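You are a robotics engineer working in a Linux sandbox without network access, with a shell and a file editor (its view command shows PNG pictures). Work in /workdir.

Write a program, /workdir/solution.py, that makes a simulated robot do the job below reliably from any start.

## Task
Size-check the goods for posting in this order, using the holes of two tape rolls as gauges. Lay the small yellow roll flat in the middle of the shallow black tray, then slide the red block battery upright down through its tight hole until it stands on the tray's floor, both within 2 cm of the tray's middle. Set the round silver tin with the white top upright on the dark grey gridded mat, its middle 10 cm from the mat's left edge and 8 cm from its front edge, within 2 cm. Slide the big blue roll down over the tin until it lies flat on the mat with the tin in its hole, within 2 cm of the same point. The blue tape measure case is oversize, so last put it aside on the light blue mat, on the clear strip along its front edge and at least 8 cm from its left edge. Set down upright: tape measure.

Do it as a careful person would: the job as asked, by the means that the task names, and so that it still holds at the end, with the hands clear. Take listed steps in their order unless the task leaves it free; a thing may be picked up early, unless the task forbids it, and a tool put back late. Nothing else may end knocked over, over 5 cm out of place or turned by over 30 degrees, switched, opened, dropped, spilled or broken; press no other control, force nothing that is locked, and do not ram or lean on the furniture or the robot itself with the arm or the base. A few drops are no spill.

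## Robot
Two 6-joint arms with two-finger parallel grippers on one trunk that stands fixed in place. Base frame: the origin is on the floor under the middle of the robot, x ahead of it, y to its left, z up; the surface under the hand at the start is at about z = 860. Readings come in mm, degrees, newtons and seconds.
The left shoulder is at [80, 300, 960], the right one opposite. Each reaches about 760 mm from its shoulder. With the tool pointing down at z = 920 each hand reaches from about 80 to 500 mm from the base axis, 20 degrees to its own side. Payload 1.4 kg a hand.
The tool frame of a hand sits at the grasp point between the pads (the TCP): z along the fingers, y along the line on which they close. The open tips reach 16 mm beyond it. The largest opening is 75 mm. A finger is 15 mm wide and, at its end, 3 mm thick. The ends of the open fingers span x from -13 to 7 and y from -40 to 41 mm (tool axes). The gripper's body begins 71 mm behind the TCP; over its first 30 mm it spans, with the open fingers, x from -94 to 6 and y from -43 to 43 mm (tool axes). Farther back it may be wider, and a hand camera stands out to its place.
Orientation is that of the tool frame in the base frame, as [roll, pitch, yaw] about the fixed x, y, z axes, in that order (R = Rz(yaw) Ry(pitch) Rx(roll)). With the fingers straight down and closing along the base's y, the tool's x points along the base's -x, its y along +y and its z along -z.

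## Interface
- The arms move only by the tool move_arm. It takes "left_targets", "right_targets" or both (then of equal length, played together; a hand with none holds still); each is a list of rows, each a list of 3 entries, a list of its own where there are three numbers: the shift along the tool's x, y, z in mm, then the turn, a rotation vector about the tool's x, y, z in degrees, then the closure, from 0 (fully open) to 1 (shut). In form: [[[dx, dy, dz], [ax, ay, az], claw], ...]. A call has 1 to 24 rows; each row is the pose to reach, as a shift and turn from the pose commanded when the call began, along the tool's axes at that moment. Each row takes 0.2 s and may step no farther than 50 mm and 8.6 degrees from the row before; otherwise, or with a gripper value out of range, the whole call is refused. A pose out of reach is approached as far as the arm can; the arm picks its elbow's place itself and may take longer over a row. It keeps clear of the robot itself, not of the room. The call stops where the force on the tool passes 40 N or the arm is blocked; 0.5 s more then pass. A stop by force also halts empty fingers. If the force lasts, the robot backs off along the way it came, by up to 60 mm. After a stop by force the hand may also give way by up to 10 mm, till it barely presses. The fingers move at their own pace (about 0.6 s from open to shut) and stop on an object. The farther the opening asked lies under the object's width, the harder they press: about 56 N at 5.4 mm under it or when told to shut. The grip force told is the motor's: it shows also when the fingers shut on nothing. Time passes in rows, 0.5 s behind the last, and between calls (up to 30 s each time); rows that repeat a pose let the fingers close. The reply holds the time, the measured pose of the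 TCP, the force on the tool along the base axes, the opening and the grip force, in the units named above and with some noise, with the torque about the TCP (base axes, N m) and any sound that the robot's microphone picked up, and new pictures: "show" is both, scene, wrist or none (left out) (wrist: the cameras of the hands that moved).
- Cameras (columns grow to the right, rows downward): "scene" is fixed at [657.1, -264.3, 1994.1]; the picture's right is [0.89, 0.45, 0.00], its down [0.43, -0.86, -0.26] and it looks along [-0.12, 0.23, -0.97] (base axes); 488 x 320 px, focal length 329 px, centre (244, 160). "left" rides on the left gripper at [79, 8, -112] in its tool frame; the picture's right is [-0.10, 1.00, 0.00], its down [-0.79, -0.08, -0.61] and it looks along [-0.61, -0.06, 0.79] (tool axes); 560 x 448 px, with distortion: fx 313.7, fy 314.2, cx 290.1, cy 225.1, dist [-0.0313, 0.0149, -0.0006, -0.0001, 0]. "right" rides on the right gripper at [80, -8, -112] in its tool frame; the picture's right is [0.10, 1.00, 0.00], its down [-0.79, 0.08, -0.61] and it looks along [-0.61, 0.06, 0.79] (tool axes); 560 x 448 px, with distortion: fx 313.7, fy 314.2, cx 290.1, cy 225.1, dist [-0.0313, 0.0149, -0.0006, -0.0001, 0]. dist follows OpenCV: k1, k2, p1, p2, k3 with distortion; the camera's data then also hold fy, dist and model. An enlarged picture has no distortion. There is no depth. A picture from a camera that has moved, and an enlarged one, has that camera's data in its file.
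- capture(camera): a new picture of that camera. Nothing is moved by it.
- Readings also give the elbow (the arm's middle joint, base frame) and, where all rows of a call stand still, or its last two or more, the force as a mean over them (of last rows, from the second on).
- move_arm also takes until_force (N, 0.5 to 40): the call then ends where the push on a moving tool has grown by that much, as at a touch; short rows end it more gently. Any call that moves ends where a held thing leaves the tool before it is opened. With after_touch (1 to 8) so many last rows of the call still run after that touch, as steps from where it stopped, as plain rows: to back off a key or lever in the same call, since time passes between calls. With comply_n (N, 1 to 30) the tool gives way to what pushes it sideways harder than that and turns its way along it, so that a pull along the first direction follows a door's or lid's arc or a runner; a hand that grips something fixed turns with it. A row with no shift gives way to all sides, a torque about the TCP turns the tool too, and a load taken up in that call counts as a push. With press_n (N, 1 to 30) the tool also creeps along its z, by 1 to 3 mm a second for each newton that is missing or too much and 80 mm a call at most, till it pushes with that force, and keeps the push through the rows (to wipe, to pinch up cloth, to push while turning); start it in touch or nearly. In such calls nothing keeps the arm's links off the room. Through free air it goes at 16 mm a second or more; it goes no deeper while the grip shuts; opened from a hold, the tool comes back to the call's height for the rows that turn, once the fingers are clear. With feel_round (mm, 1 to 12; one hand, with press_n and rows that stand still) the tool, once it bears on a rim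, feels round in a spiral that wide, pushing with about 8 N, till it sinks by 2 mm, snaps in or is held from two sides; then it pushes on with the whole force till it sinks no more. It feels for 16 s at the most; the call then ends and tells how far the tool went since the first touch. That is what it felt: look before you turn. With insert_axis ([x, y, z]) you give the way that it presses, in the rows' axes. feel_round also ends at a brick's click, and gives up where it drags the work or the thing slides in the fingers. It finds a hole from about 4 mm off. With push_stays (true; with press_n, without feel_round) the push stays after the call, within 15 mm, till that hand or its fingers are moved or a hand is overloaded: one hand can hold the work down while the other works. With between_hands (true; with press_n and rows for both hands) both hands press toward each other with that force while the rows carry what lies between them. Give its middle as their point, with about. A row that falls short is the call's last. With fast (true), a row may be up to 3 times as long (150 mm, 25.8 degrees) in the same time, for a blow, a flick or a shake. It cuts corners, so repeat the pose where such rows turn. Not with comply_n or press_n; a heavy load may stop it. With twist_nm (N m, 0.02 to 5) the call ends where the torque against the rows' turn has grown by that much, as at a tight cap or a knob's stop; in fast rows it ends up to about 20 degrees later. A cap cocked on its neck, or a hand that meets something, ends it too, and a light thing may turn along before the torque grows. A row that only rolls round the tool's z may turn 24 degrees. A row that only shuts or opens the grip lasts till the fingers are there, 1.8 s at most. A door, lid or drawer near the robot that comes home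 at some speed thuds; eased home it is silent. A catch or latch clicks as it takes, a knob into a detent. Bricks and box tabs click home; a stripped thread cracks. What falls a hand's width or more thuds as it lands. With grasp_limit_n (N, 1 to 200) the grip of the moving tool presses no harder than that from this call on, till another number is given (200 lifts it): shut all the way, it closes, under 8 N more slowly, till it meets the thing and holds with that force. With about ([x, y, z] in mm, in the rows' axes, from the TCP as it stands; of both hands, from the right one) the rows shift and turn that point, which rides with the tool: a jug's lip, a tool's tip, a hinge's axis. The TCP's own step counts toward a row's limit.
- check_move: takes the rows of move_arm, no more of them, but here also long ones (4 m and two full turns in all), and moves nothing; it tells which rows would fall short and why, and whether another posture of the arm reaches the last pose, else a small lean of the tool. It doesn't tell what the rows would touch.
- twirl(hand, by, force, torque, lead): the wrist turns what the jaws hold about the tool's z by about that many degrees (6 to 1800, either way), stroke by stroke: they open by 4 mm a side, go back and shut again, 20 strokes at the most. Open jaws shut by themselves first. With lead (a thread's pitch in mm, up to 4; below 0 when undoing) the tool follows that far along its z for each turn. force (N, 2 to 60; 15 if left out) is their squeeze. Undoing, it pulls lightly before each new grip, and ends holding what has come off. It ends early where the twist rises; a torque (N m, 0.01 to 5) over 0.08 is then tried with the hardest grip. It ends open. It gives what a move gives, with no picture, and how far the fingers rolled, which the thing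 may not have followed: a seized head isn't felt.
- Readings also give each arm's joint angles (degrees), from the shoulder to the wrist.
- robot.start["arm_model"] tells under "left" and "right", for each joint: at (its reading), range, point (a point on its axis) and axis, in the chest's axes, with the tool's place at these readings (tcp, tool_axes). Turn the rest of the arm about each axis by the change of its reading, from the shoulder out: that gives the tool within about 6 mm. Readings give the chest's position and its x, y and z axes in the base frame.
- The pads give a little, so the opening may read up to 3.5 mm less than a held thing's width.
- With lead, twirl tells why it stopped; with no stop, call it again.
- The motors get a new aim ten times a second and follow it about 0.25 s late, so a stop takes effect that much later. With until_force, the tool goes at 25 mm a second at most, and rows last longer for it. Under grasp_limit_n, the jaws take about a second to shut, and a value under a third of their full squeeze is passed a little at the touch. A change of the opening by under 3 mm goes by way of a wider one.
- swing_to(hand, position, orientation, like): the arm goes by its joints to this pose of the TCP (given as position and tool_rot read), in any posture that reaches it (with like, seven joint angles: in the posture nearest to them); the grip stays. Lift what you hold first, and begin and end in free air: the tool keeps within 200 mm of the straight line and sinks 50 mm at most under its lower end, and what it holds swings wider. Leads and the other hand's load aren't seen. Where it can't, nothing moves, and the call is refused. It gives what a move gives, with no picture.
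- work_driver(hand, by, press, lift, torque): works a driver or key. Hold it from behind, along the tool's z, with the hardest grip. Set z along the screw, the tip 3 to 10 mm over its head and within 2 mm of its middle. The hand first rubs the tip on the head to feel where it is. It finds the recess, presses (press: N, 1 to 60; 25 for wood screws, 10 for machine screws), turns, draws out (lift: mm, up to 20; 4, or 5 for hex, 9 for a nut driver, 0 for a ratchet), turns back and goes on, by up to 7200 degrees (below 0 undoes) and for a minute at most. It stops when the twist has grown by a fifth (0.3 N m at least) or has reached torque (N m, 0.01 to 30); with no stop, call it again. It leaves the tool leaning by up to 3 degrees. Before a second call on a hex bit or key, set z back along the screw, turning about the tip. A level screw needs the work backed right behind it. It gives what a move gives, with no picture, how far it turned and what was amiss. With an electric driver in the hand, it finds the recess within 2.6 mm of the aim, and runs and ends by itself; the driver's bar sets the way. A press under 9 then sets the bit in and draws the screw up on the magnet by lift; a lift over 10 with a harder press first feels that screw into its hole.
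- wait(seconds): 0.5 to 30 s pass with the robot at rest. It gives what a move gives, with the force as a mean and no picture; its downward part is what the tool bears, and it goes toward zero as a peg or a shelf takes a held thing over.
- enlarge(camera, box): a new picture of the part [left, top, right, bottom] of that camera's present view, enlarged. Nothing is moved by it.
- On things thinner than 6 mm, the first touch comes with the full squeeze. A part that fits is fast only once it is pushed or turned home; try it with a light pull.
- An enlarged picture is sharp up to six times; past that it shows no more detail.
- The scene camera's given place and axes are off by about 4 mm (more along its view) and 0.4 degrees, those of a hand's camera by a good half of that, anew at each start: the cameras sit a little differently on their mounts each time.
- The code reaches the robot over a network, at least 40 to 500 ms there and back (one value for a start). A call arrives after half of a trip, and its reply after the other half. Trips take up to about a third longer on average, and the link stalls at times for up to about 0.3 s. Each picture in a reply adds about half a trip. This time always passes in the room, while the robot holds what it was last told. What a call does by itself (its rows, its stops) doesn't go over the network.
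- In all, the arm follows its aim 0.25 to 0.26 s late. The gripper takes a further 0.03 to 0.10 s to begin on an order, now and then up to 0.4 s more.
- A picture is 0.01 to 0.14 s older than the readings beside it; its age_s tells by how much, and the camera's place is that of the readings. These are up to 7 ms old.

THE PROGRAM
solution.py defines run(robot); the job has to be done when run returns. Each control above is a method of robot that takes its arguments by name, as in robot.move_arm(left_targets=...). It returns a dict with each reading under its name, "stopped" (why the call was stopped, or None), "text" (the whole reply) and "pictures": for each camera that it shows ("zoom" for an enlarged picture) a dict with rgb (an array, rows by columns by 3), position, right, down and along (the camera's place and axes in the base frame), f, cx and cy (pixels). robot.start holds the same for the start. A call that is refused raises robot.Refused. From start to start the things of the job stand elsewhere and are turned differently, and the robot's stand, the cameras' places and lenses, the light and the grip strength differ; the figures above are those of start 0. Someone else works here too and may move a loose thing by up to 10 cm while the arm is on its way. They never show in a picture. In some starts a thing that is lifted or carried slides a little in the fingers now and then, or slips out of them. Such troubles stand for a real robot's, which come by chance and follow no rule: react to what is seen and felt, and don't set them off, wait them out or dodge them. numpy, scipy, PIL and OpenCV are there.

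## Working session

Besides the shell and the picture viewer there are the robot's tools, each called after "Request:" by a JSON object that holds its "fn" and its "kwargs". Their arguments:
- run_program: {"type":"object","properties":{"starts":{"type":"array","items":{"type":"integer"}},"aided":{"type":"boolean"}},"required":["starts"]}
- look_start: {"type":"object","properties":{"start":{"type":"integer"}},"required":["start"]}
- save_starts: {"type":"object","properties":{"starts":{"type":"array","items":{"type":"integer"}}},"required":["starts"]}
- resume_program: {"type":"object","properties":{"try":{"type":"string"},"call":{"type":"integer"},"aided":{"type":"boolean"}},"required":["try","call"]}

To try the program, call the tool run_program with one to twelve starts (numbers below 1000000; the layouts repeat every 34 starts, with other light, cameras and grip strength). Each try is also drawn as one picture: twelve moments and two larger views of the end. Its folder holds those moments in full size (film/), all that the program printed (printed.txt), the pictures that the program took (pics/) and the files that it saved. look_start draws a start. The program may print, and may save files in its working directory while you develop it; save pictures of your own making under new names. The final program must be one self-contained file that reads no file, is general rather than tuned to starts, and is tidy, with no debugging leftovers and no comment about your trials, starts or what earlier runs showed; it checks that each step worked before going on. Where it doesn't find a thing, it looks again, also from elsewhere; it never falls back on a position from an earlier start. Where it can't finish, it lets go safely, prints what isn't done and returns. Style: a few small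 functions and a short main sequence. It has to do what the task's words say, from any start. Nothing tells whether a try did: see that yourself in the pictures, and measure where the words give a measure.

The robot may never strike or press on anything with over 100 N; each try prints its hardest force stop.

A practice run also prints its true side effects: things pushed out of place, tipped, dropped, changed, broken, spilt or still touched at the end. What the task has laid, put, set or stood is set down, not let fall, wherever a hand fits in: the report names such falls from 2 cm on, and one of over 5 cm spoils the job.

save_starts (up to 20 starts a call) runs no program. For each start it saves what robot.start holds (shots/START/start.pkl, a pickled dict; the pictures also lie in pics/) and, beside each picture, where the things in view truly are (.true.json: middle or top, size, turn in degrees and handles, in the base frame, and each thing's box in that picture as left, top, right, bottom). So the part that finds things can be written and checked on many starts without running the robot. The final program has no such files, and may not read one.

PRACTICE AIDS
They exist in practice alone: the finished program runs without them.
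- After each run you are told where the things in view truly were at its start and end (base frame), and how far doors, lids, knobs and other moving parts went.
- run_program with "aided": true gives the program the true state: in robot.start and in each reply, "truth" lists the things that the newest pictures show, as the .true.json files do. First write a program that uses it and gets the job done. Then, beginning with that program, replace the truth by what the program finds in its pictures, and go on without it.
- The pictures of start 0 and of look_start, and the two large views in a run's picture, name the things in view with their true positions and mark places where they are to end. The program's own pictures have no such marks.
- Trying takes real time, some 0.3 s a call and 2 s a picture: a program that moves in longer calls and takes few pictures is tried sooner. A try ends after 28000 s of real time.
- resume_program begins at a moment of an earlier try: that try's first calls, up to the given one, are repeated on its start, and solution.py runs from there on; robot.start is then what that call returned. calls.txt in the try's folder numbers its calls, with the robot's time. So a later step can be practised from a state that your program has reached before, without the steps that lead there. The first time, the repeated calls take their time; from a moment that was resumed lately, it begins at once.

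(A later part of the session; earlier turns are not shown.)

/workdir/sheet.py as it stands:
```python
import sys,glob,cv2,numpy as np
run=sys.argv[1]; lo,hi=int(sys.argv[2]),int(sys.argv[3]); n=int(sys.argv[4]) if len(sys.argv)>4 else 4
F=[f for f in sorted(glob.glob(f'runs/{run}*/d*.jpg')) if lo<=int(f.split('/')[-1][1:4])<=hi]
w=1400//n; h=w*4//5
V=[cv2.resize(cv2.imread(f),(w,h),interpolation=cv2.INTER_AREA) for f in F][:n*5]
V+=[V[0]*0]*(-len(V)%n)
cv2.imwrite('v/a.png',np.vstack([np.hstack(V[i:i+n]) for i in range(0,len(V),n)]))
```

```bash
cd /workdir; for s in 0 1 2; do echo == $s; awk '/hold \[/{n++} n>=2' runs/009_start$s/trace.txt | grep -v locate | cut -c1-150 | head -42; done; python3 sheet.py 009_start0 52 74 4
```

```text
== 0
  60 hold [19.3  0.5 38. ] up [-28.9   0.  -49.5] width 16.7
  61     at [ 457.8 -332.6  920.5] [-88.7  30.1] err [ 0.7  0.2 -2.1] [ 0.2  0.3 -0.1] F [0.6, 0.3, -2.9] w 16.7 J3 80
  61 travel margin 8 foot height 34
  62     at [ 458.5 -332.6  938.6] [-88.6  30.1] err [0.7 0.  2.1] [-0.  -0.4  0. ] F [-0.4, -0.5, -2.9] w 16.7 J3 77
  64     at [525.3  -3.9 937.9] [32.4 30.5] err [ 0.  -1.7  2.3] [ 0.1 -0.2 -0.2] F [-2.7, -2.4, 0.0] w 16.7 J3 46
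  65 look right fix shift [ 2.4  7.3 -2.9] twist [ 1.1  0.3 -3. ]
  65   load foot [533.   -2.3 893.1] map-true [0.  6.7 1.1] tilt 2
  66 fit battery 1.00 [537.    0.7 889.9] lean [-7.9 -3.8] map-true [ 4.   9.7 -2.1] tilt 2
  66 find yellow roll 0.89 [527.9  -0.6 863. ] 0 map-true [-1.1  7.4 -1. ] yaw -162.0 tilt 0
  67     at [520.4  -5.4 923.9] [33.  21.4] err [-8.  -4.5 -9.4] [ 0.3 -0.5  0.4] F [-4.2, -3.1, 3.3] w 16.7 J3 19
  68     at [519.6  -5.8 922.6] [33. 21.] err [ -8.8  -4.9 -10.7] [-0.  -0.2  0.3] F [-3.2, -2.1, 7.4] w 16.7 J3 17
  68 PRINT the right hand is held up
  69     at [514.7  -9.3 922.4] [32.9 19.9] err [ -4.9  -3.5 -15.2] [-0.6  1.  -0.1] F [-4.4, -4.0, 7.0] w 16.7 J3 22
  69 travel margin -3 foot height 20
  71     at [ 470.1 -331.4  920.3] [-4.6 11.3] err [12.2  4.3 -4. ] [2.4 9.4 0.4] F [7.1, 1.2, 3.9] w 16.7 J3 78
  72 look right fix shift [ 0.7  8.  -2.9] twist [ 0.4 -0.1 -3.1]
  72   load foot [ 461.  -327.8  874.6] map-true [-3.   8.2 -0.4] tilt 19
  73     at [ 461.1 -331.2  922.7] [-4.6 22.3] err [3.2 4.5 8.3] [ 1.4 -1.6  0.5] F [2.1, 0.6, 4.6] w 16.7 J3 96
  74     at [ 460.8 -331.3  921.9] [-4.8 22.3] err [2.9 4.4 7.5] [ 0.8 -1.6  0.3] F [-4.6, 1.9, 5.4] w 16.7 J3 96
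  74 PRINT rouble(f"the {self.side} hand is held up")
<run_path>.Trouble: the right hand is held up

During handling of the above exception, another exception occurred:

Traceback (most recent call last):
  File "solution.py", line 1017, in run
    _run(Recorder(robot))
    ~~~~^^^^^^^^^^^^^^^^^
  File "solution.py", line 901, in run
    if not do_step(hands, thing, spots, is_done):
           ~~~~~~~^^^^^^^^^^^^^^^^^^^^^^^^^^^^^^
  File "solution.py", line 880, in do_step
    recover(hand)
    ~~~~~~~^^^^^^
  File "solution.py", line 833, in recover
    set_down(hand, free_spots(hand, hand.load))
    ~~~~~~~~^^^^^^^^^^^^^^^^^^^^^^^^^^^^^^^^^^^
  File "solution.py", line 822, in set_down
    hand.settle(p + 8 * UP, R, 2.5)
    ~~~~~~~~~~~^^^^^^^^^^^^^^^^^^^^
  File "solution.py", line 569, in settle
    raise Trouble(f"the {self.side} hand is held up")
== 1
  57 hold [12.   0.  39.2] up [-19.7   0.2 -53.8] width 16.6
  58     at [ 552.6 -228.9  923.9] [ 6.6 20.2] err [ 0.1 -0.1  2.9] [0.1 0.  0. ] F [-0.2, -0.1, -2.3] w 16.6 J3 59
  58 travel margin 8 foot height 35
  59     at [ 551.8 -229.   939.1] [ 6.6 20.2] err [-0.8 -0.1  3.2] [-0.1 -0.  -0. ] F [-8.0, -2.0, -2.7] w 16.6 J3 56
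  60     at [480.8 -14.7 936.9] [34.4 20.1] err [-0.7 -0.2  2.9] [0.2 0.2 0.2] F [1.6, -0.5, 1.7] w 16.6 J3 48
  61 look right fix shift [ 7.  -7.1 -4.1] twist [-0.5  0.9 -1.2]
  61   load foot [485.  -19.4 894.1] map-true [ 5.  -3.4  0.1] tilt 0
  62 fit battery 0.99 [489.3 -15.6 888. ] lean [-6.2 -5.7] map-true [ 9.3  0.4 -6. ] tilt 0
  62 find yellow roll 0.94 [483.7 -12.9 863. ] 3 map-true [ 4.7 -3.9 -1. ] yaw 8.0 tilt 0
  63     at [482.  -13.8 921.7] [34.2 13.8] err [ -0.8  -0.6 -13.1] [ 1.5 -1.6  0.1] F [-4.3, -3.4, 1.1] w 16.6 J3 23
  64     at [481.6 -13.5 921.2] [34.2 13.9] err [ -1.2  -0.3 -13.6] [ 1.2 -2.   0.2] F [-1.0, -1.3, 4.6] w 16.6 J3 25
  64 PRINT the right hand is held up
  65     at [480.2 -15.2 921.7] [34.1 14.6] err [ -1.4  -1.7 -14.5] [ 0.4 -0.6 -0.1] F [-7.6, -5.9, 0.3] w 16.6 J3 32
  65 travel margin -0 foot height 26
  66     at [468.3 -23.5 921.9] [34.3 13.3] err [-11.9  -8.3 -11.8] [-0.7  1.1  0.1] F [5.3, 3.2, 5.3] w 16.6 J3 41
  67     at [455.8 -33.4 922.7] [34.1 15.8] err [-24.4 -18.2 -11. ] [ 0.7 -1.   0. ] F [9.6, 6.8, 6.3] w 16.6 J3 59
  67 PRINT andling of the above exception, another exception occurred:

Traceback (most recent call last):
  File "solution.py", line 1017, in run
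    _run(Recorder(robot))
    ~~~~^^^^^^^^^^^^^^^^^
  File "solution.py", line 901, in run
    if not do_step(hands, thing, spots, is_done):
           ~~~~~~~^^^^^^^^^^^^^^^^^^^^^^^^^^^^^^
  File "solution.py", line 880, in do_step
    recover(hand)
    ~~~~~~~^^^^^^
  File "solution.py", line 833, in recover
    set_down(hand, free_spots(hand, hand.load))
    ~~~~~~~~^^^^^^^^^^^^^^^^^^^^^^^^^^^^^^^^^^^
  File "solution.py", line 820, in set_down
    hand.travel(p + 18 * UP, R)
    ~~~~~~~~~~~^^^^^^^^^^^^^^^^
  File "solution.py", line 647, in travel
    self.settle(a, start[1], 4)
    ~~~~~~~~~~~^^^^^^^^^^^^^^^^
  File "solution.py", line 569, in settle
    raise Trouble(f"the {self.side} hand is held up")
<run_path>.Trouble: the right hand is held up

== 2
  58 hold [18.2  0.  37.8] up [-29.   -0.1 -49.4] width 25.5
  59     at [ 572.1 -267.2  914.6] [16.7 29.3] err [-3.4 -0.1 -7.2] [0.  1.2 0.1] F [-2.2, 0.0, -2.2] w 25.5 J3 64
  60     at [ 574.7 -266.3  919.9] [16.6 30.3] err [-0.8  0.8 -1.9] [ 0.1  0.1 -0.1] F [4.8, 0.0, -1.9] w 25.5 J3 64
  60 travel margin 8 foot height 34
  61     at [ 576.2 -266.2  934.3] [16.4 30.6] err [ 1.5  0.1 -1.6] [ 0.  -0.3 -0.1] F [-0.8, -0.3, -3.1] w 25.5 J3 61
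  63     at [525.5  -6.4 937.4] [32.1 30.8] err [1.7 0.  2.6] [ 0.4 -0.2 -0.3] F [1.6, 0.1, 0.7] w 25.5 J3 44
  64 look right fix shift [-4.8  7.3  0.9] twist [ 0.9 -1.7  0.8]
  64   load foot [528.2  -1.5 893.9] map-true [-1.8  4.5 -0.1] tilt 0
  65 fit battery 0.94 [531.3   0.6 892.3] lean [-6.9 -4.9] map-true [ 1.3  6.6 -1.7] tilt 0
  65 find yellow roll 0.95 [527.1  -4.6 863. ] 1 map-true [-1.9  4.4 -1. ] yaw 47.0 tilt 0
  66     at [508.3 -14.5 912.4] [32.4 19.9] err [-18.1  -9.4 -18.6] [-1.4  1.8  0. ] F [2.0, 1.1, 4.9] w 25.5 J3 17
  67     at [514.4 -12.8 922.8] [32.3 22.3] err [-12.   -7.7  -8.2] [-0.1 -0.2 -0.1] F [-3.7, -1.9, 10.9] w 25.5 J3 19
  67 PRINT the right hand is held up
  68     at [514.9 -12.7 923.7] [32.3 22.4] err [  0.5   0.1 -14.1] [ 0.1 -0.   0. ] F [0.6, -0.3, 8.9] w 25.5 J3 16
  68 travel margin -3 foot height 20
  69     at [ 567.9 -245.1  923.6] [ 4.9 18.2] err [-10.   21.2   1.6] [3.7 4.3 1.2] F [-3.2, 2.5, 8.7] w 25.5 J3 29
  70 look right fix shift [-4.2  9.8  2. ] twist [ 0.2 -2.   0.8]
  70   load foot [ 566.2 -239.3  880.9] map-true [-4.8  6.7  0.9] tilt 12
  71     at [ 571.4 -259.5  922.6] [ 4.  21.5] err [-6.5  6.7 10.6] [0.5 0.7 0.2] F [-4.3, 3.4, 11.7] w 25.5 J3 42
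  72     at [ 572.1 -260.3  921.3] [ 4.  21.7] err [-5.8  5.9  9.3] [0.6 0.5 0.3] F [-0.8, 6.0, 18.8] w 25.5 J3 43
  72 PRINT rouble(f"the {self.side} hand is held up")
<run_path>.Trouble: the right hand is held up

During handling of the above exception, another exception occurred:

Traceback (most recent call last):
  File "solution.py", line 1017, in run
    _run(Recorder(robot))
    ~~~~^^^^^^^^^^^^^^^^^
  File "solution.py", line 901, in run
    if not do_step(hands, thing, spots, is_done):
           ~~~~~~~^^^^^^^^^^^^^^^^^^^^^^^^^^^^^^
  File "solution.py", line 880, in do_step
    recover(hand)
    ~~~~~~~^^^^^^
  File "solution.py", line 833, in recover
    set_down(hand, free_spots(hand, hand.load))
    ~~~~~~~~^^^^^^^^^^^^^^^^^^^^^^^^^^^^^^^^^^^
  File "solution.py", line 822, in set_down
    hand.settle(p + 8 * UP, R, 2.5)
    ~~~~~~~~~~~^^^^^^^^^^^^^^^^^^^^
  File "solution.py", line 569, in settle
```

View /workdir/v/a.png

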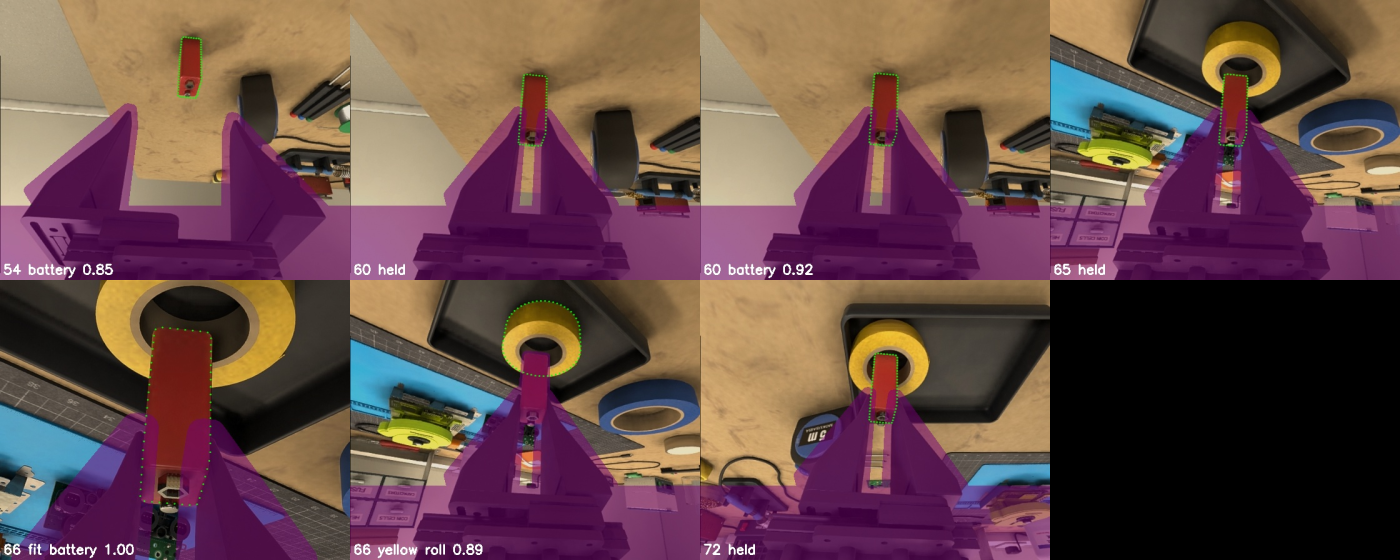

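```bash
cd /workdir; python3 - <<'E'
import pickle,cv2,numpy as np
V=[]
for st in (0,1,2,3):
    L=pickle.load(open(f'runs/009_start{st}/log.pkl','rb'))
    z=[e for e in L if e[0]=='enlarge' and e[2]['camera']!='scene']
    im=z[0][3]['pictures']['zoom']['rgb'][:,130:430,::-1]
    V.append(cv2.resize(im,(350,520),interpolation=cv2.INTER_CUBIC))
cv2.imwrite('v/a.png',np.hstack(V))
E
grep -v "locate\|   at" runs/009_start3/trace.txt | cut -c1-150 | sed -n '7,120p'
```

```text
  14 plan yellow roll [(np.float64(10.0), 'r', 20, 76), (np.float64(10.0), 'r', 25, 61), (np.float64(11.0), 'r', 30, 61)]
  18 look right fix shift [ 1.1 -1.7  2.1] twist [ 1.2  0.2 -1.2]
  18 find yellow roll 0.93 [ 474.6 -184.2  860. ] 0 map-true [-2.4  0.8  0. ] yaw 169.0 tilt 0
  20 look right fix shift [ 1.4 -2.1  2. ] twist [ 1.3  0.2 -1.2]
  24 look right fix shift [ 0.9 -1.6  2. ] twist [ 1.2  0.1 -1.3]
  24   load foot [ 475.3 -182.9  858.4] map-true [ 2.3  1.1 -1.6] tilt 0
  24 find yellow roll 0.95 [ 471. -183.  860.] 0 map-true [-2.  1.  0.] yaw 169.0 tilt 0
  24 hold [ 5.7  4.1 20.2] up [-19.9   0.2 -53.7] width 60.7
  26 travel margin 8 foot height 33
  29 look right fix shift [-3.1 -2.7  1.7] twist [ 0.3 -1.  -0.9]
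  29   load foot [473.9 -58.6 885.9] map-true [-3.1  1.4  1.9] tilt 3
  36 down 0.9
  37 look right fix shift [-3.4 -1.9  2.1] twist [ 0.3 -1.1 -1. ]
  37   load foot [476.9 -58.1 864.2] map-true [-3.1  1.9  0.2] tilt 0
  37 look right NOFIX shift [-3.4 -1.9  2.1] twist [ 0.3 -1.1 -1. ]
  37   load foot [476.9 -58.1 864.2] map-true [-3.1  1.9  0.2] tilt 0
  52 find yellow roll 0.99 [476.1 -58.7 863. ] -60 map-true [-3.9  0.3 -1. ] yaw 109.0 tilt 0
  52 plan battery [(np.float64(4.0), 'r', 25, 72), (np.float64(5.0), 'r', 30, 72), (np.float64(8.0), 'r', 35, 72)]
  56 look right fix shift [ 2.4 -1.4  1.9] twist [ 1.   0.2 -1.2]
  56 find battery 0.86 [ 545.4 -255.6  860. ] 73 map-true [-1.6  1.4  0. ] yaw -108.0 tilt 0
  58 look right fix shift [ 2.  -1.7  1.4] twist [ 0.9  0.3 -1.2]
  62 look right fix shift [ 2.  -1.9  1.8] twist [ 1.   0.2 -1.3]
  62   load foot [ 547.8 -255.3  860.7] map-true [2.8 0.7 0.7] tilt 1
  62 find battery 0.91 [ 544.1 -254.4  860. ] 74 map-true [-0.9  1.6  0. ] yaw -107.0 tilt 1
  62 hold [15.7  3.8 41.1] up [-24.5  -0.6 -51.8] width 16.7
  63 travel margin 8 foot height 37
  66 look right fix shift [-2.4 -2.2  1.5] twist [ 0.6 -0.7 -1. ]
  66   load foot [472.  -57.  892.5] map-true [-2.   2.   0.5] tilt 1
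  67 fit battery 0.94 [476.  -54.6 889.2] lean [-8.4 -5.8] map-true [ 2.   4.4 -2.8] tilt 1
  67 find yellow roll 0.84 [476.3 -58.3 863. ] -60 map-true [-3.7  0.7 -1. ] yaw 109.0 tilt 0
  69 look right fix shift [-2.  -1.3  1.3] twist [ 0.7 -0.9 -0.9]
  69   load foot [476.9 -56.4 887.8] map-true [-2.1  1.6 -2.2] tilt 8
  70 fit battery 0.98 [475.8 -56.9 889.5] lean [0.7 0.6] map-true [-3.2  1.1 -0.5] tilt 8
  70 find yellow roll 0.94 [476.3 -58.4 863. ] -60 map-true [-3.7  0.6 -1. ] yaw 109.0 tilt 0
  78 down 15.9
  79 look right fix shift [-2.7  0.1  1.8] twist [ 0.7 -0.8 -1.1]
  79   load foot [476.5 -56.6 879.5] map-true [-2.5  1.4 -0.5] tilt 7
  80 fit battery 0.97 [474.4 -57.7 881.9] lean [-2.7 -2.1] map-true [-4.6  0.3  1.9] tilt 7
  80 find yellow roll 0.91 [476.2 -58.4 863. ] -60 map-true [-3.8  0.6 -1. ] yaw 109.0 tilt 0
  83 look right fix shift [-2.8  0.6  1.5] twist [ 0.6 -0.8 -1.2]
  83   load foot [476.6 -59.2 888.4] map-true [-6.4 -0.2  2.4] tilt 10
  84 fit battery 0.99 [477.6 -58.6 887.1] lean [0.5 0.1] map-true [-5.4  0.4  1.1] tilt 10
  84 find yellow roll 1.00 [476.2 -58.4 863. ] -60 map-true [-3.8  0.6 -1. ] yaw 109.0 tilt 0
  95 down 16.9
  96 look right fix shift [-1.8 -1.2  1.5] twist [ 0.7 -0.9 -0.9]
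  96   load foot [477.3 -59.8 879.8] map-true [-4.7  0.2  0.8] tilt 9
  97 fit battery 0.96 [476.1 -60.3 881.9] lean [-2.2 -1.4] map-true [-5.9 -0.3  3.9] tilt 9
  97 find yellow roll 0.91 [476.2 -58.4 863. ] -60 map-true [-3.8  0.6 -1. ] yaw 109.0 tilt 0
 103 look right fix shift [-1.1 -1.3  0.5] twist [ 0.8 -0.7 -0.9]
 103   load foot [475.7 -58.6 886.6] map-true [-6.3 -1.6  3.6] tilt 12
 104 fit battery 0.99 [476.4 -58.1 884.8] lean [1.7 1.2] map-true [-5.6 -1.1  1.8] tilt 12
 104 find yellow roll 0.99 [475.5 -58.9 863. ] -60 map-true [-3.5  1.1 -1. ] yaw 108.0 tilt 0
 114 down 15.8
 115 look right fix shift [-1.8 -1.1  1.6] twist [ 0.8 -0.9 -1. ]
 115   load foot [475.3 -58.2 879.9] map-true [-4.7 -0.2  1.9] tilt 10
 116 fit battery 0.98 [474.4 -58.8 881.9] lean [-1.9 -1.2] map-true [-5.6 -0.8  3.9] tilt 10
 116 find yellow roll 0.93 [475.5 -58.8 863. ] -60 map-true [-3.5  1.2 -1. ] yaw 108.0 tilt 0
 124 look right fix shift [-1.8 -0.5  1. ] twist [ 0.7 -0.7 -0.9]
 124   load foot [477.4 -57.5 887.5] map-true [-6.6 -1.5  4.5] tilt 12
 125 fit battery 1.00 [478.5 -56.9 885.3] lean [1.  0.8] map-true [-5.5 -0.9  2.3] tilt 12
 125 find yellow roll 1.00 [475. -59. 863.] -60 map-true [-4.  1. -1.] yaw 108.0 tilt 0
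 136 down 1.7
 137 look right fix shift [-1.8 -1.3  1.5] twist [ 0.7 -0.8 -0.9]
 137   load foot [475.1 -58.1 865.2] map-true [-4.9 -0.1  1.2] tilt 10
 137 look right NOFIX shift [-1.8 -1.3  1.5] twist [ 0.7 -0.8 -0.9]
 137   load foot [475.1 -58.1 865.2] map-true [-4.9 -0.1  1.2] tilt 10
 152 find yellow roll 1.00 [473.6 -59.3 863. ] -60 map-true [-4.4  0.7 -1. ] yaw 109.0 tilt 0
 152 find battery 0.74 [475.7 -59.2 863. ] 37 map-true [-2.3  0.8 -1. ] yaw -153.0 tilt 0
 152 plan tin [(np.float64(5.0), 'l', 35, -1), (np.float64(8.0), 'l', 40, -1), (np.float64(13.0), 'l', 45, -1)]
 155 look left fix shift [-8.4  1.6 -9.4] twist [ 0.1  3.  -2.6]
 155 find tin 0.86 [520.5 347.9 860. ] 0 map-true [-9.5 -0.1  0. ] yaw 4.0 tilt 0
 155 PRINT the tin is not where it was
 169 find tin 1.00 [522. 349. 860.] 0 map-true [-8.  1.  0.] yaw 4.0 tilt 0
 169 plan tin [(np.float64(5.0), 'l', 35, 6), (np.float64(8.0), 'l', 40, 6), (np.float64(13.0), 'l', 45, 6)]
 172 look left fix shift [ -8.1   0.8 -10.2] twist [ 0.2  3.  -2.7]
 172 find tin 0.96 [519.5 347.6 860. ] 0 map-true [-10.5  -0.4   0. ] yaw 4.0 tilt 0
 174 look left fix shift [ -8.4   0.6 -10.1] twist [ 0.3  3.1 -2.7]
 179 look left fix shift [ -8.3   0.4 -10.4] twist [ 0.2  3.  -2.7]
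 179   load foot [520.3 347.2 858.6] map-true [-9.7  1.2 -1.4] tilt 0
 179 find tin 0.57 [519.5 345.7 860. ] 0 map-true [-10.5  -0.3   0. ] yaw 4.0 tilt 0
 179 hold [ 8.9 -1.4 19. ] up [-32.9  -0.  -46.9] width 57.8
 181 travel margin 8 foot height 21
 183 look left fix shift [ -7.4   5.5 -12. ] twist [-0.   3.3 -2.5]
 183   load foot [643.5 220.3 882.9] map-true [-9.5  1.3 -0.1] tilt 0
 194 down 0.1
 195 look left fix shift [ -7.5   4.7 -11.8] twist [ 0.1  3.2 -2.4]
 195   load foot [643.  213.6 862.2] map-true [-10.    1.6   0.2] tilt 1
 195 look left NOFIX shift [ -7.5   4.7 -11.8] twist [ 0.1  3.2 -2.4]
 195   load foot [643.  213.6 862.2] map-true [-10.    1.6   0.2] tilt 1
 210 plan blue roll [(np.float64(5.0), 'l', 35, -21), (np.float64(5.0), 'l', 35, -21), (np.float64(8.0), 'l', 30, -21)]
 214 look left fix shift [ -5.3   7.3 -11.5] twist [-0.6  3.1 -2. ]
 214 find blue roll 0.81 [467.6 139.8 860. ] 0 map-true [-5.4  0.8  0. ] yaw 4.0 tilt 0
 218 look left fix shift [ -5.2   7.6 -12.4] twist [-0.6  3.3 -1.9]
 221 look left fix shift [ -5.4   7.2 -11.5] twist [-0.6  3.  -2. ]
 221   load foot [468.6 138.8 859.1] map-true [-6.4  1.8 -0.9] tilt 0
 221 find blue roll 0.76 [469.8 138.2 860. ] 0 map-true [-5.2  1.2  0. ] yaw 2.0 tilt 0
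 221 hold [11.  46.9 26.1] up [-33.3  -0.1 -46.7] width 17.4
 223 travel margin 8 foot height 36
 226 look left fix shift [ -7.3   2.8 -12.5] twist [-0.2  3.4 -2.1]
 226   load foot [641.1 209.1 902.1] map-true [-5.9  2.1  0.1] tilt 1
 227 fit blue roll 0.93 [641.  209.4 901.3] lean [0.1 0.3] map-true [-6.   2.4  0.3] tilt 1
 229 look left fix shift [ -7.8   2.9 -12.3] twist [-0.2  3.4 -2.1]
 229   load foot [640.9 210.3 888. ] map-true [-6.1  2.3 -0. ] tilt 0
 230 fit blue roll 0.99 [641.  210.4 887.9] lean [0.3 0.2] map-true [-6.   2.4 -0.1] tilt 0
 247 down -0.6
 248 look left fix shift [ -7.    4.  -12.5] twist [-0.2  3.4 -2.2]
 248   load foot [643.7 212.3 861.3] map-true [-5.3  2.3 -0.7] tilt 1
 248 look left NOFIX shift [ -7.    4.  -12.5] twist [-0.2  3.4 -2.2]
 248   load foot [643.7 212.3 861.3] map-true [-5.3  2.3 -0.7] tilt 1
 263 plan tape measure [(np.float64(93.0), 'r', 45, 48), (np.float64(99.0), 'r', 50, 48), (np.float64(105.0), 'r', 55, 48)]
 267 look right fix shift [ 1.5 -5.9  0.9] twist [ 0.6 -0.2 -1.2]
 267 find tape measure 0.64 [ 486.1 -455.1  860. ] 49 map-true [1.1 1.9 0. ] yaw 47.0 tilt 1
 270 look right fix shift [ 1.5 -3.4  0.2] twist [ 0.1 -0.1 -1.5]
 274 look right fix shift [ 1.2 -2.9  0.8] twist [ 0.2 -0.2 -1.5]
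```

View /workdir/v/a.png

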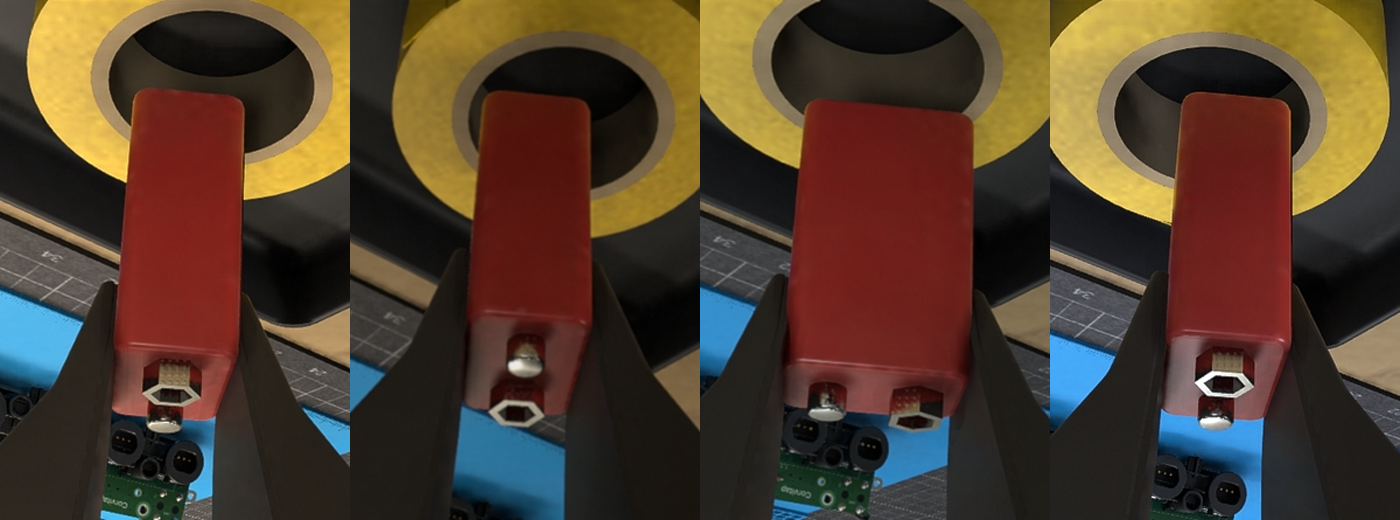

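```bash
cd /workdir; ls; ls runs; cat mk.sh; wc -l src/*.py dev.py; cat src/a_geom.py
```

```text
__pycache__
an1.py
an2.py
base.py
dev.py
exp1.py
exp2.py
exp3.py
jd.py
jfit.py
kin.py
mk.sh
pics
res1.pkl
runs
sheet.py
shots
sim0.py
sim1.py
solution.py
src
start0
t1.py
t2.py
t3.py
t4.py
t5.py
t6.py
tab.py
v
vis.py
003_start0
004_start0
005_start0
005_start5
005_start6
006_start3
007_start3
008_start0
009_start0
009_start1
009_start2
009_start3
#!/bin/bash
cd /workdir
python3 - "$1" <<'P'
import sys,re
s="\n\n".join(open(f"src/{n}.py").read().strip("\n")+"\n" for n in("a_geom","b_see","c_hand","d_job"))
if sys.argv[1]=="dev": s+=open("dev.py").read()
else: s=re.sub(r"(?m)^ *trace\(.*\n","",s)
open("solution.py","w").write(s)
P
python3 -m py_compile solution.py && wc -l solution.py
  143 src/a_geom.py
  322 src/b_see.py
  198 src/c_hand.py
  239 src/d_job.py
  118 dev.py
 1020 total
"""Gauges a battery and a tin with two tape rolls and puts the oversize tape measure aside.

The scene camera gives a top view of the bench. Hand pictures are matched to that view to get the
true pose of a hand, and the outlines of the things are fitted in both. Units are mm and degrees.
"""
import copy

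import cv2
import numpy as np
from scipy import ndimage
from scipy.spatial.transform import Rotation

BENCH, TRAY_FLOOR, GREY_MAT, BLUE_MAT = 860.0, 863.0, 862.0, 864.0
NEAR, FAR, RIGHT, LEFT = 260, 860, -620, 560
WOOD = np.array([170.0, 135.0, 88.0])
UP = np.array([0.0, 0.0, 1.0])


class Trouble(Exception):
    """A step went otherwise than planned."""


# ---------------------------------------------------------------- geometry

def turn(vector):
    return cv2.Rodrigues(np.radians(np.asarray(vector, float)))[0]


def turn_of(R):
    return Rotation.from_matrix(R).as_rotvec(degrees=True)


def wrap(angle, period=360):
    return (angle + period / 2) % period - period / 2


def bearing(v):
    return np.degrees(np.arctan2(v[1], v[0]))


def apart(a, b):
    return np.hypot(a[0] - b[0], a[1] - b[1])


def aim(heading, tilt):
    """Tool axes with level jaws, the fingers leaning from straight down toward the heading."""
    return turn(heading * UP) @ turn([0, -tilt, 0]) @ np.diag([-1.0, 1.0, -1.0])


def angles_of(R):
    heading = bearing(R[:, 1]) - 90
    finger = turn(-heading * UP) @ R[:, 2]
    return heading, np.degrees(np.arctan2(finger[0], -finger[2]))


def prism(length, width, radius, heights):
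    """Corner points of an upright block with rounded edges; a cylinder at the largest radius."""
    a = np.radians(np.arange(0, 360, 7.5) + 3.75)
    x = np.sign(np.cos(a)) * (length / 2 - radius) + radius * np.cos(a)
    y = np.sign(np.sin(a)) * (width / 2 - radius) + radius * np.sin(a)
    return np.vstack([np.column_stack([x, y, np.full_like(x, z)]) for z in heights])


def case_points():
    """The tape measure: an arch with a raised disc on either side."""
    c, s = np.cos(np.radians(np.arange(0, 360, 10))), np.sin(np.radians(np.arange(0, 360, 10)))
    arch = [*zip(34.2 * np.sign(c[:19]) * np.abs(c[:19]) ** 0.75, 23.7 + 42.8 * s[:19]), (-34.2, 0), (34.2, 0)]
    return np.array([[x, y, z] for side, half in ((arch, 14.4), (zip(26 * c, 30 + 26 * s), 18))
                     for x, z in side for y in (-half, half)])


def finger_points(opening, side):
    """Corners of a finger in the tool frame."""
    corners = [(7, 16, 3), (-8, 16, 3), (-50, -37, 20), (7, -60, 28), (-60, -60, 28)]
    return np.array([[x, side * (opening / 2 + t), z] for x, z, thick in corners for t in (0, thick)])


def hand_points(opening):
    """Points on the edges of the fingers, the gripper's body and its camera, in the tool frame."""
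    edges = [np.linspace(f[i], f[j], 14) for f in (finger_points(opening, 1), finger_points(opening, -1))
             for i, j in ((0, 6), (1, 7), (2, 4), (3, 5), (1, 3))]
    body = [[x, y, z] for x in (-94, -45, 7) for y in np.linspace(-60, 60, 7) for z in (-57, -100)]
    box = np.array([[a, b, c] for a in (-14, 0, 14) for b in (-22, -7, 7, 22) for c in (-28, -14, 0)])
    camera = box @ turn([0, -37.7, 0]).T + [80, 0, -112]
    return np.vstack([*edges, body, camera])


class Camera:
    """A picture with its place, axes and lens."""

    def __init__(self, shot):
        self.rgb = shot["rgb"].astype(np.float32)
        self.p = np.array(shot["position"], float)
        self.R = Rotation.from_matrix(np.column_stack([shot["right"], shot["down"], shot["along"]])).as_matrix()
        self.f = np.array([shot["f"], shot.get("fy", shot["f"])])
        self.centre = np.array([shot["cx"], shot["cy"]]) - 0.5
        self.k = np.array(shot.get("dist", [0, 0]))
        self.free = np.ones(self.rgb.shape[:2], bool)

    def placed(self, p, R):
        other = copy.copy(self)
        other.p, other.R = p, R
        return other

    def bulge(self, u):
        r2 = np.minimum((u ** 2).sum(-1, keepdims=True), 2)
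        return 1 + self.k[0] * r2 + self.k[1] * r2 ** 2

    def project(self, points):
        d = (points - self.p) @ self.R
        u = d[..., :2] / np.maximum(d[..., 2:], 5)
        return u * self.bulge(u) * self.f + self.centre

    def rays(self, pixels):
        u = seen = (pixels - self.centre) / self.f
        for _ in range(3):
            u = seen / self.bulge(u)
        return np.concatenate([u, np.ones_like(u[..., :1])], -1) @ self.R.T

    def on_level(self, rays, z):
        return self.p + rays * (z - self.p[2]) / np.minimum(rays[..., 2:], -0.01)

    def pixels(self):
        rows, columns = self.free.shape
        return np.dstack(np.meshgrid(np.arange(columns), np.arange(rows))).astype(float)

    def covered(self, points, grow=0):
        """The pixels that a convex body takes up."""
        mask = np.zeros(self.free.shape, np.uint8)
        cv2.fillConvexPoly(mask, cv2.convexHull(np.round(self.project(points)).astype(np.int32)), 1)
        return grown(mask, grow)


def grown(mask, by):
    """A mask widened by so many pixels, or narrowed for a negative number."""
    disc = cv2.getStructuringElement(cv2.MORPH_ELLIPSE, (2 * abs(int(by)) + 1,) * 2)
    return (cv2.dilate if by > 0 else cv2.erode)(mask.astype(np.uint8), disc) > 0


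def sample(image, pixels, mode=cv2.INTER_LINEAR):
    return cv2.remap(image.astype(np.float32), pixels.astype(np.float32), None, mode)
```

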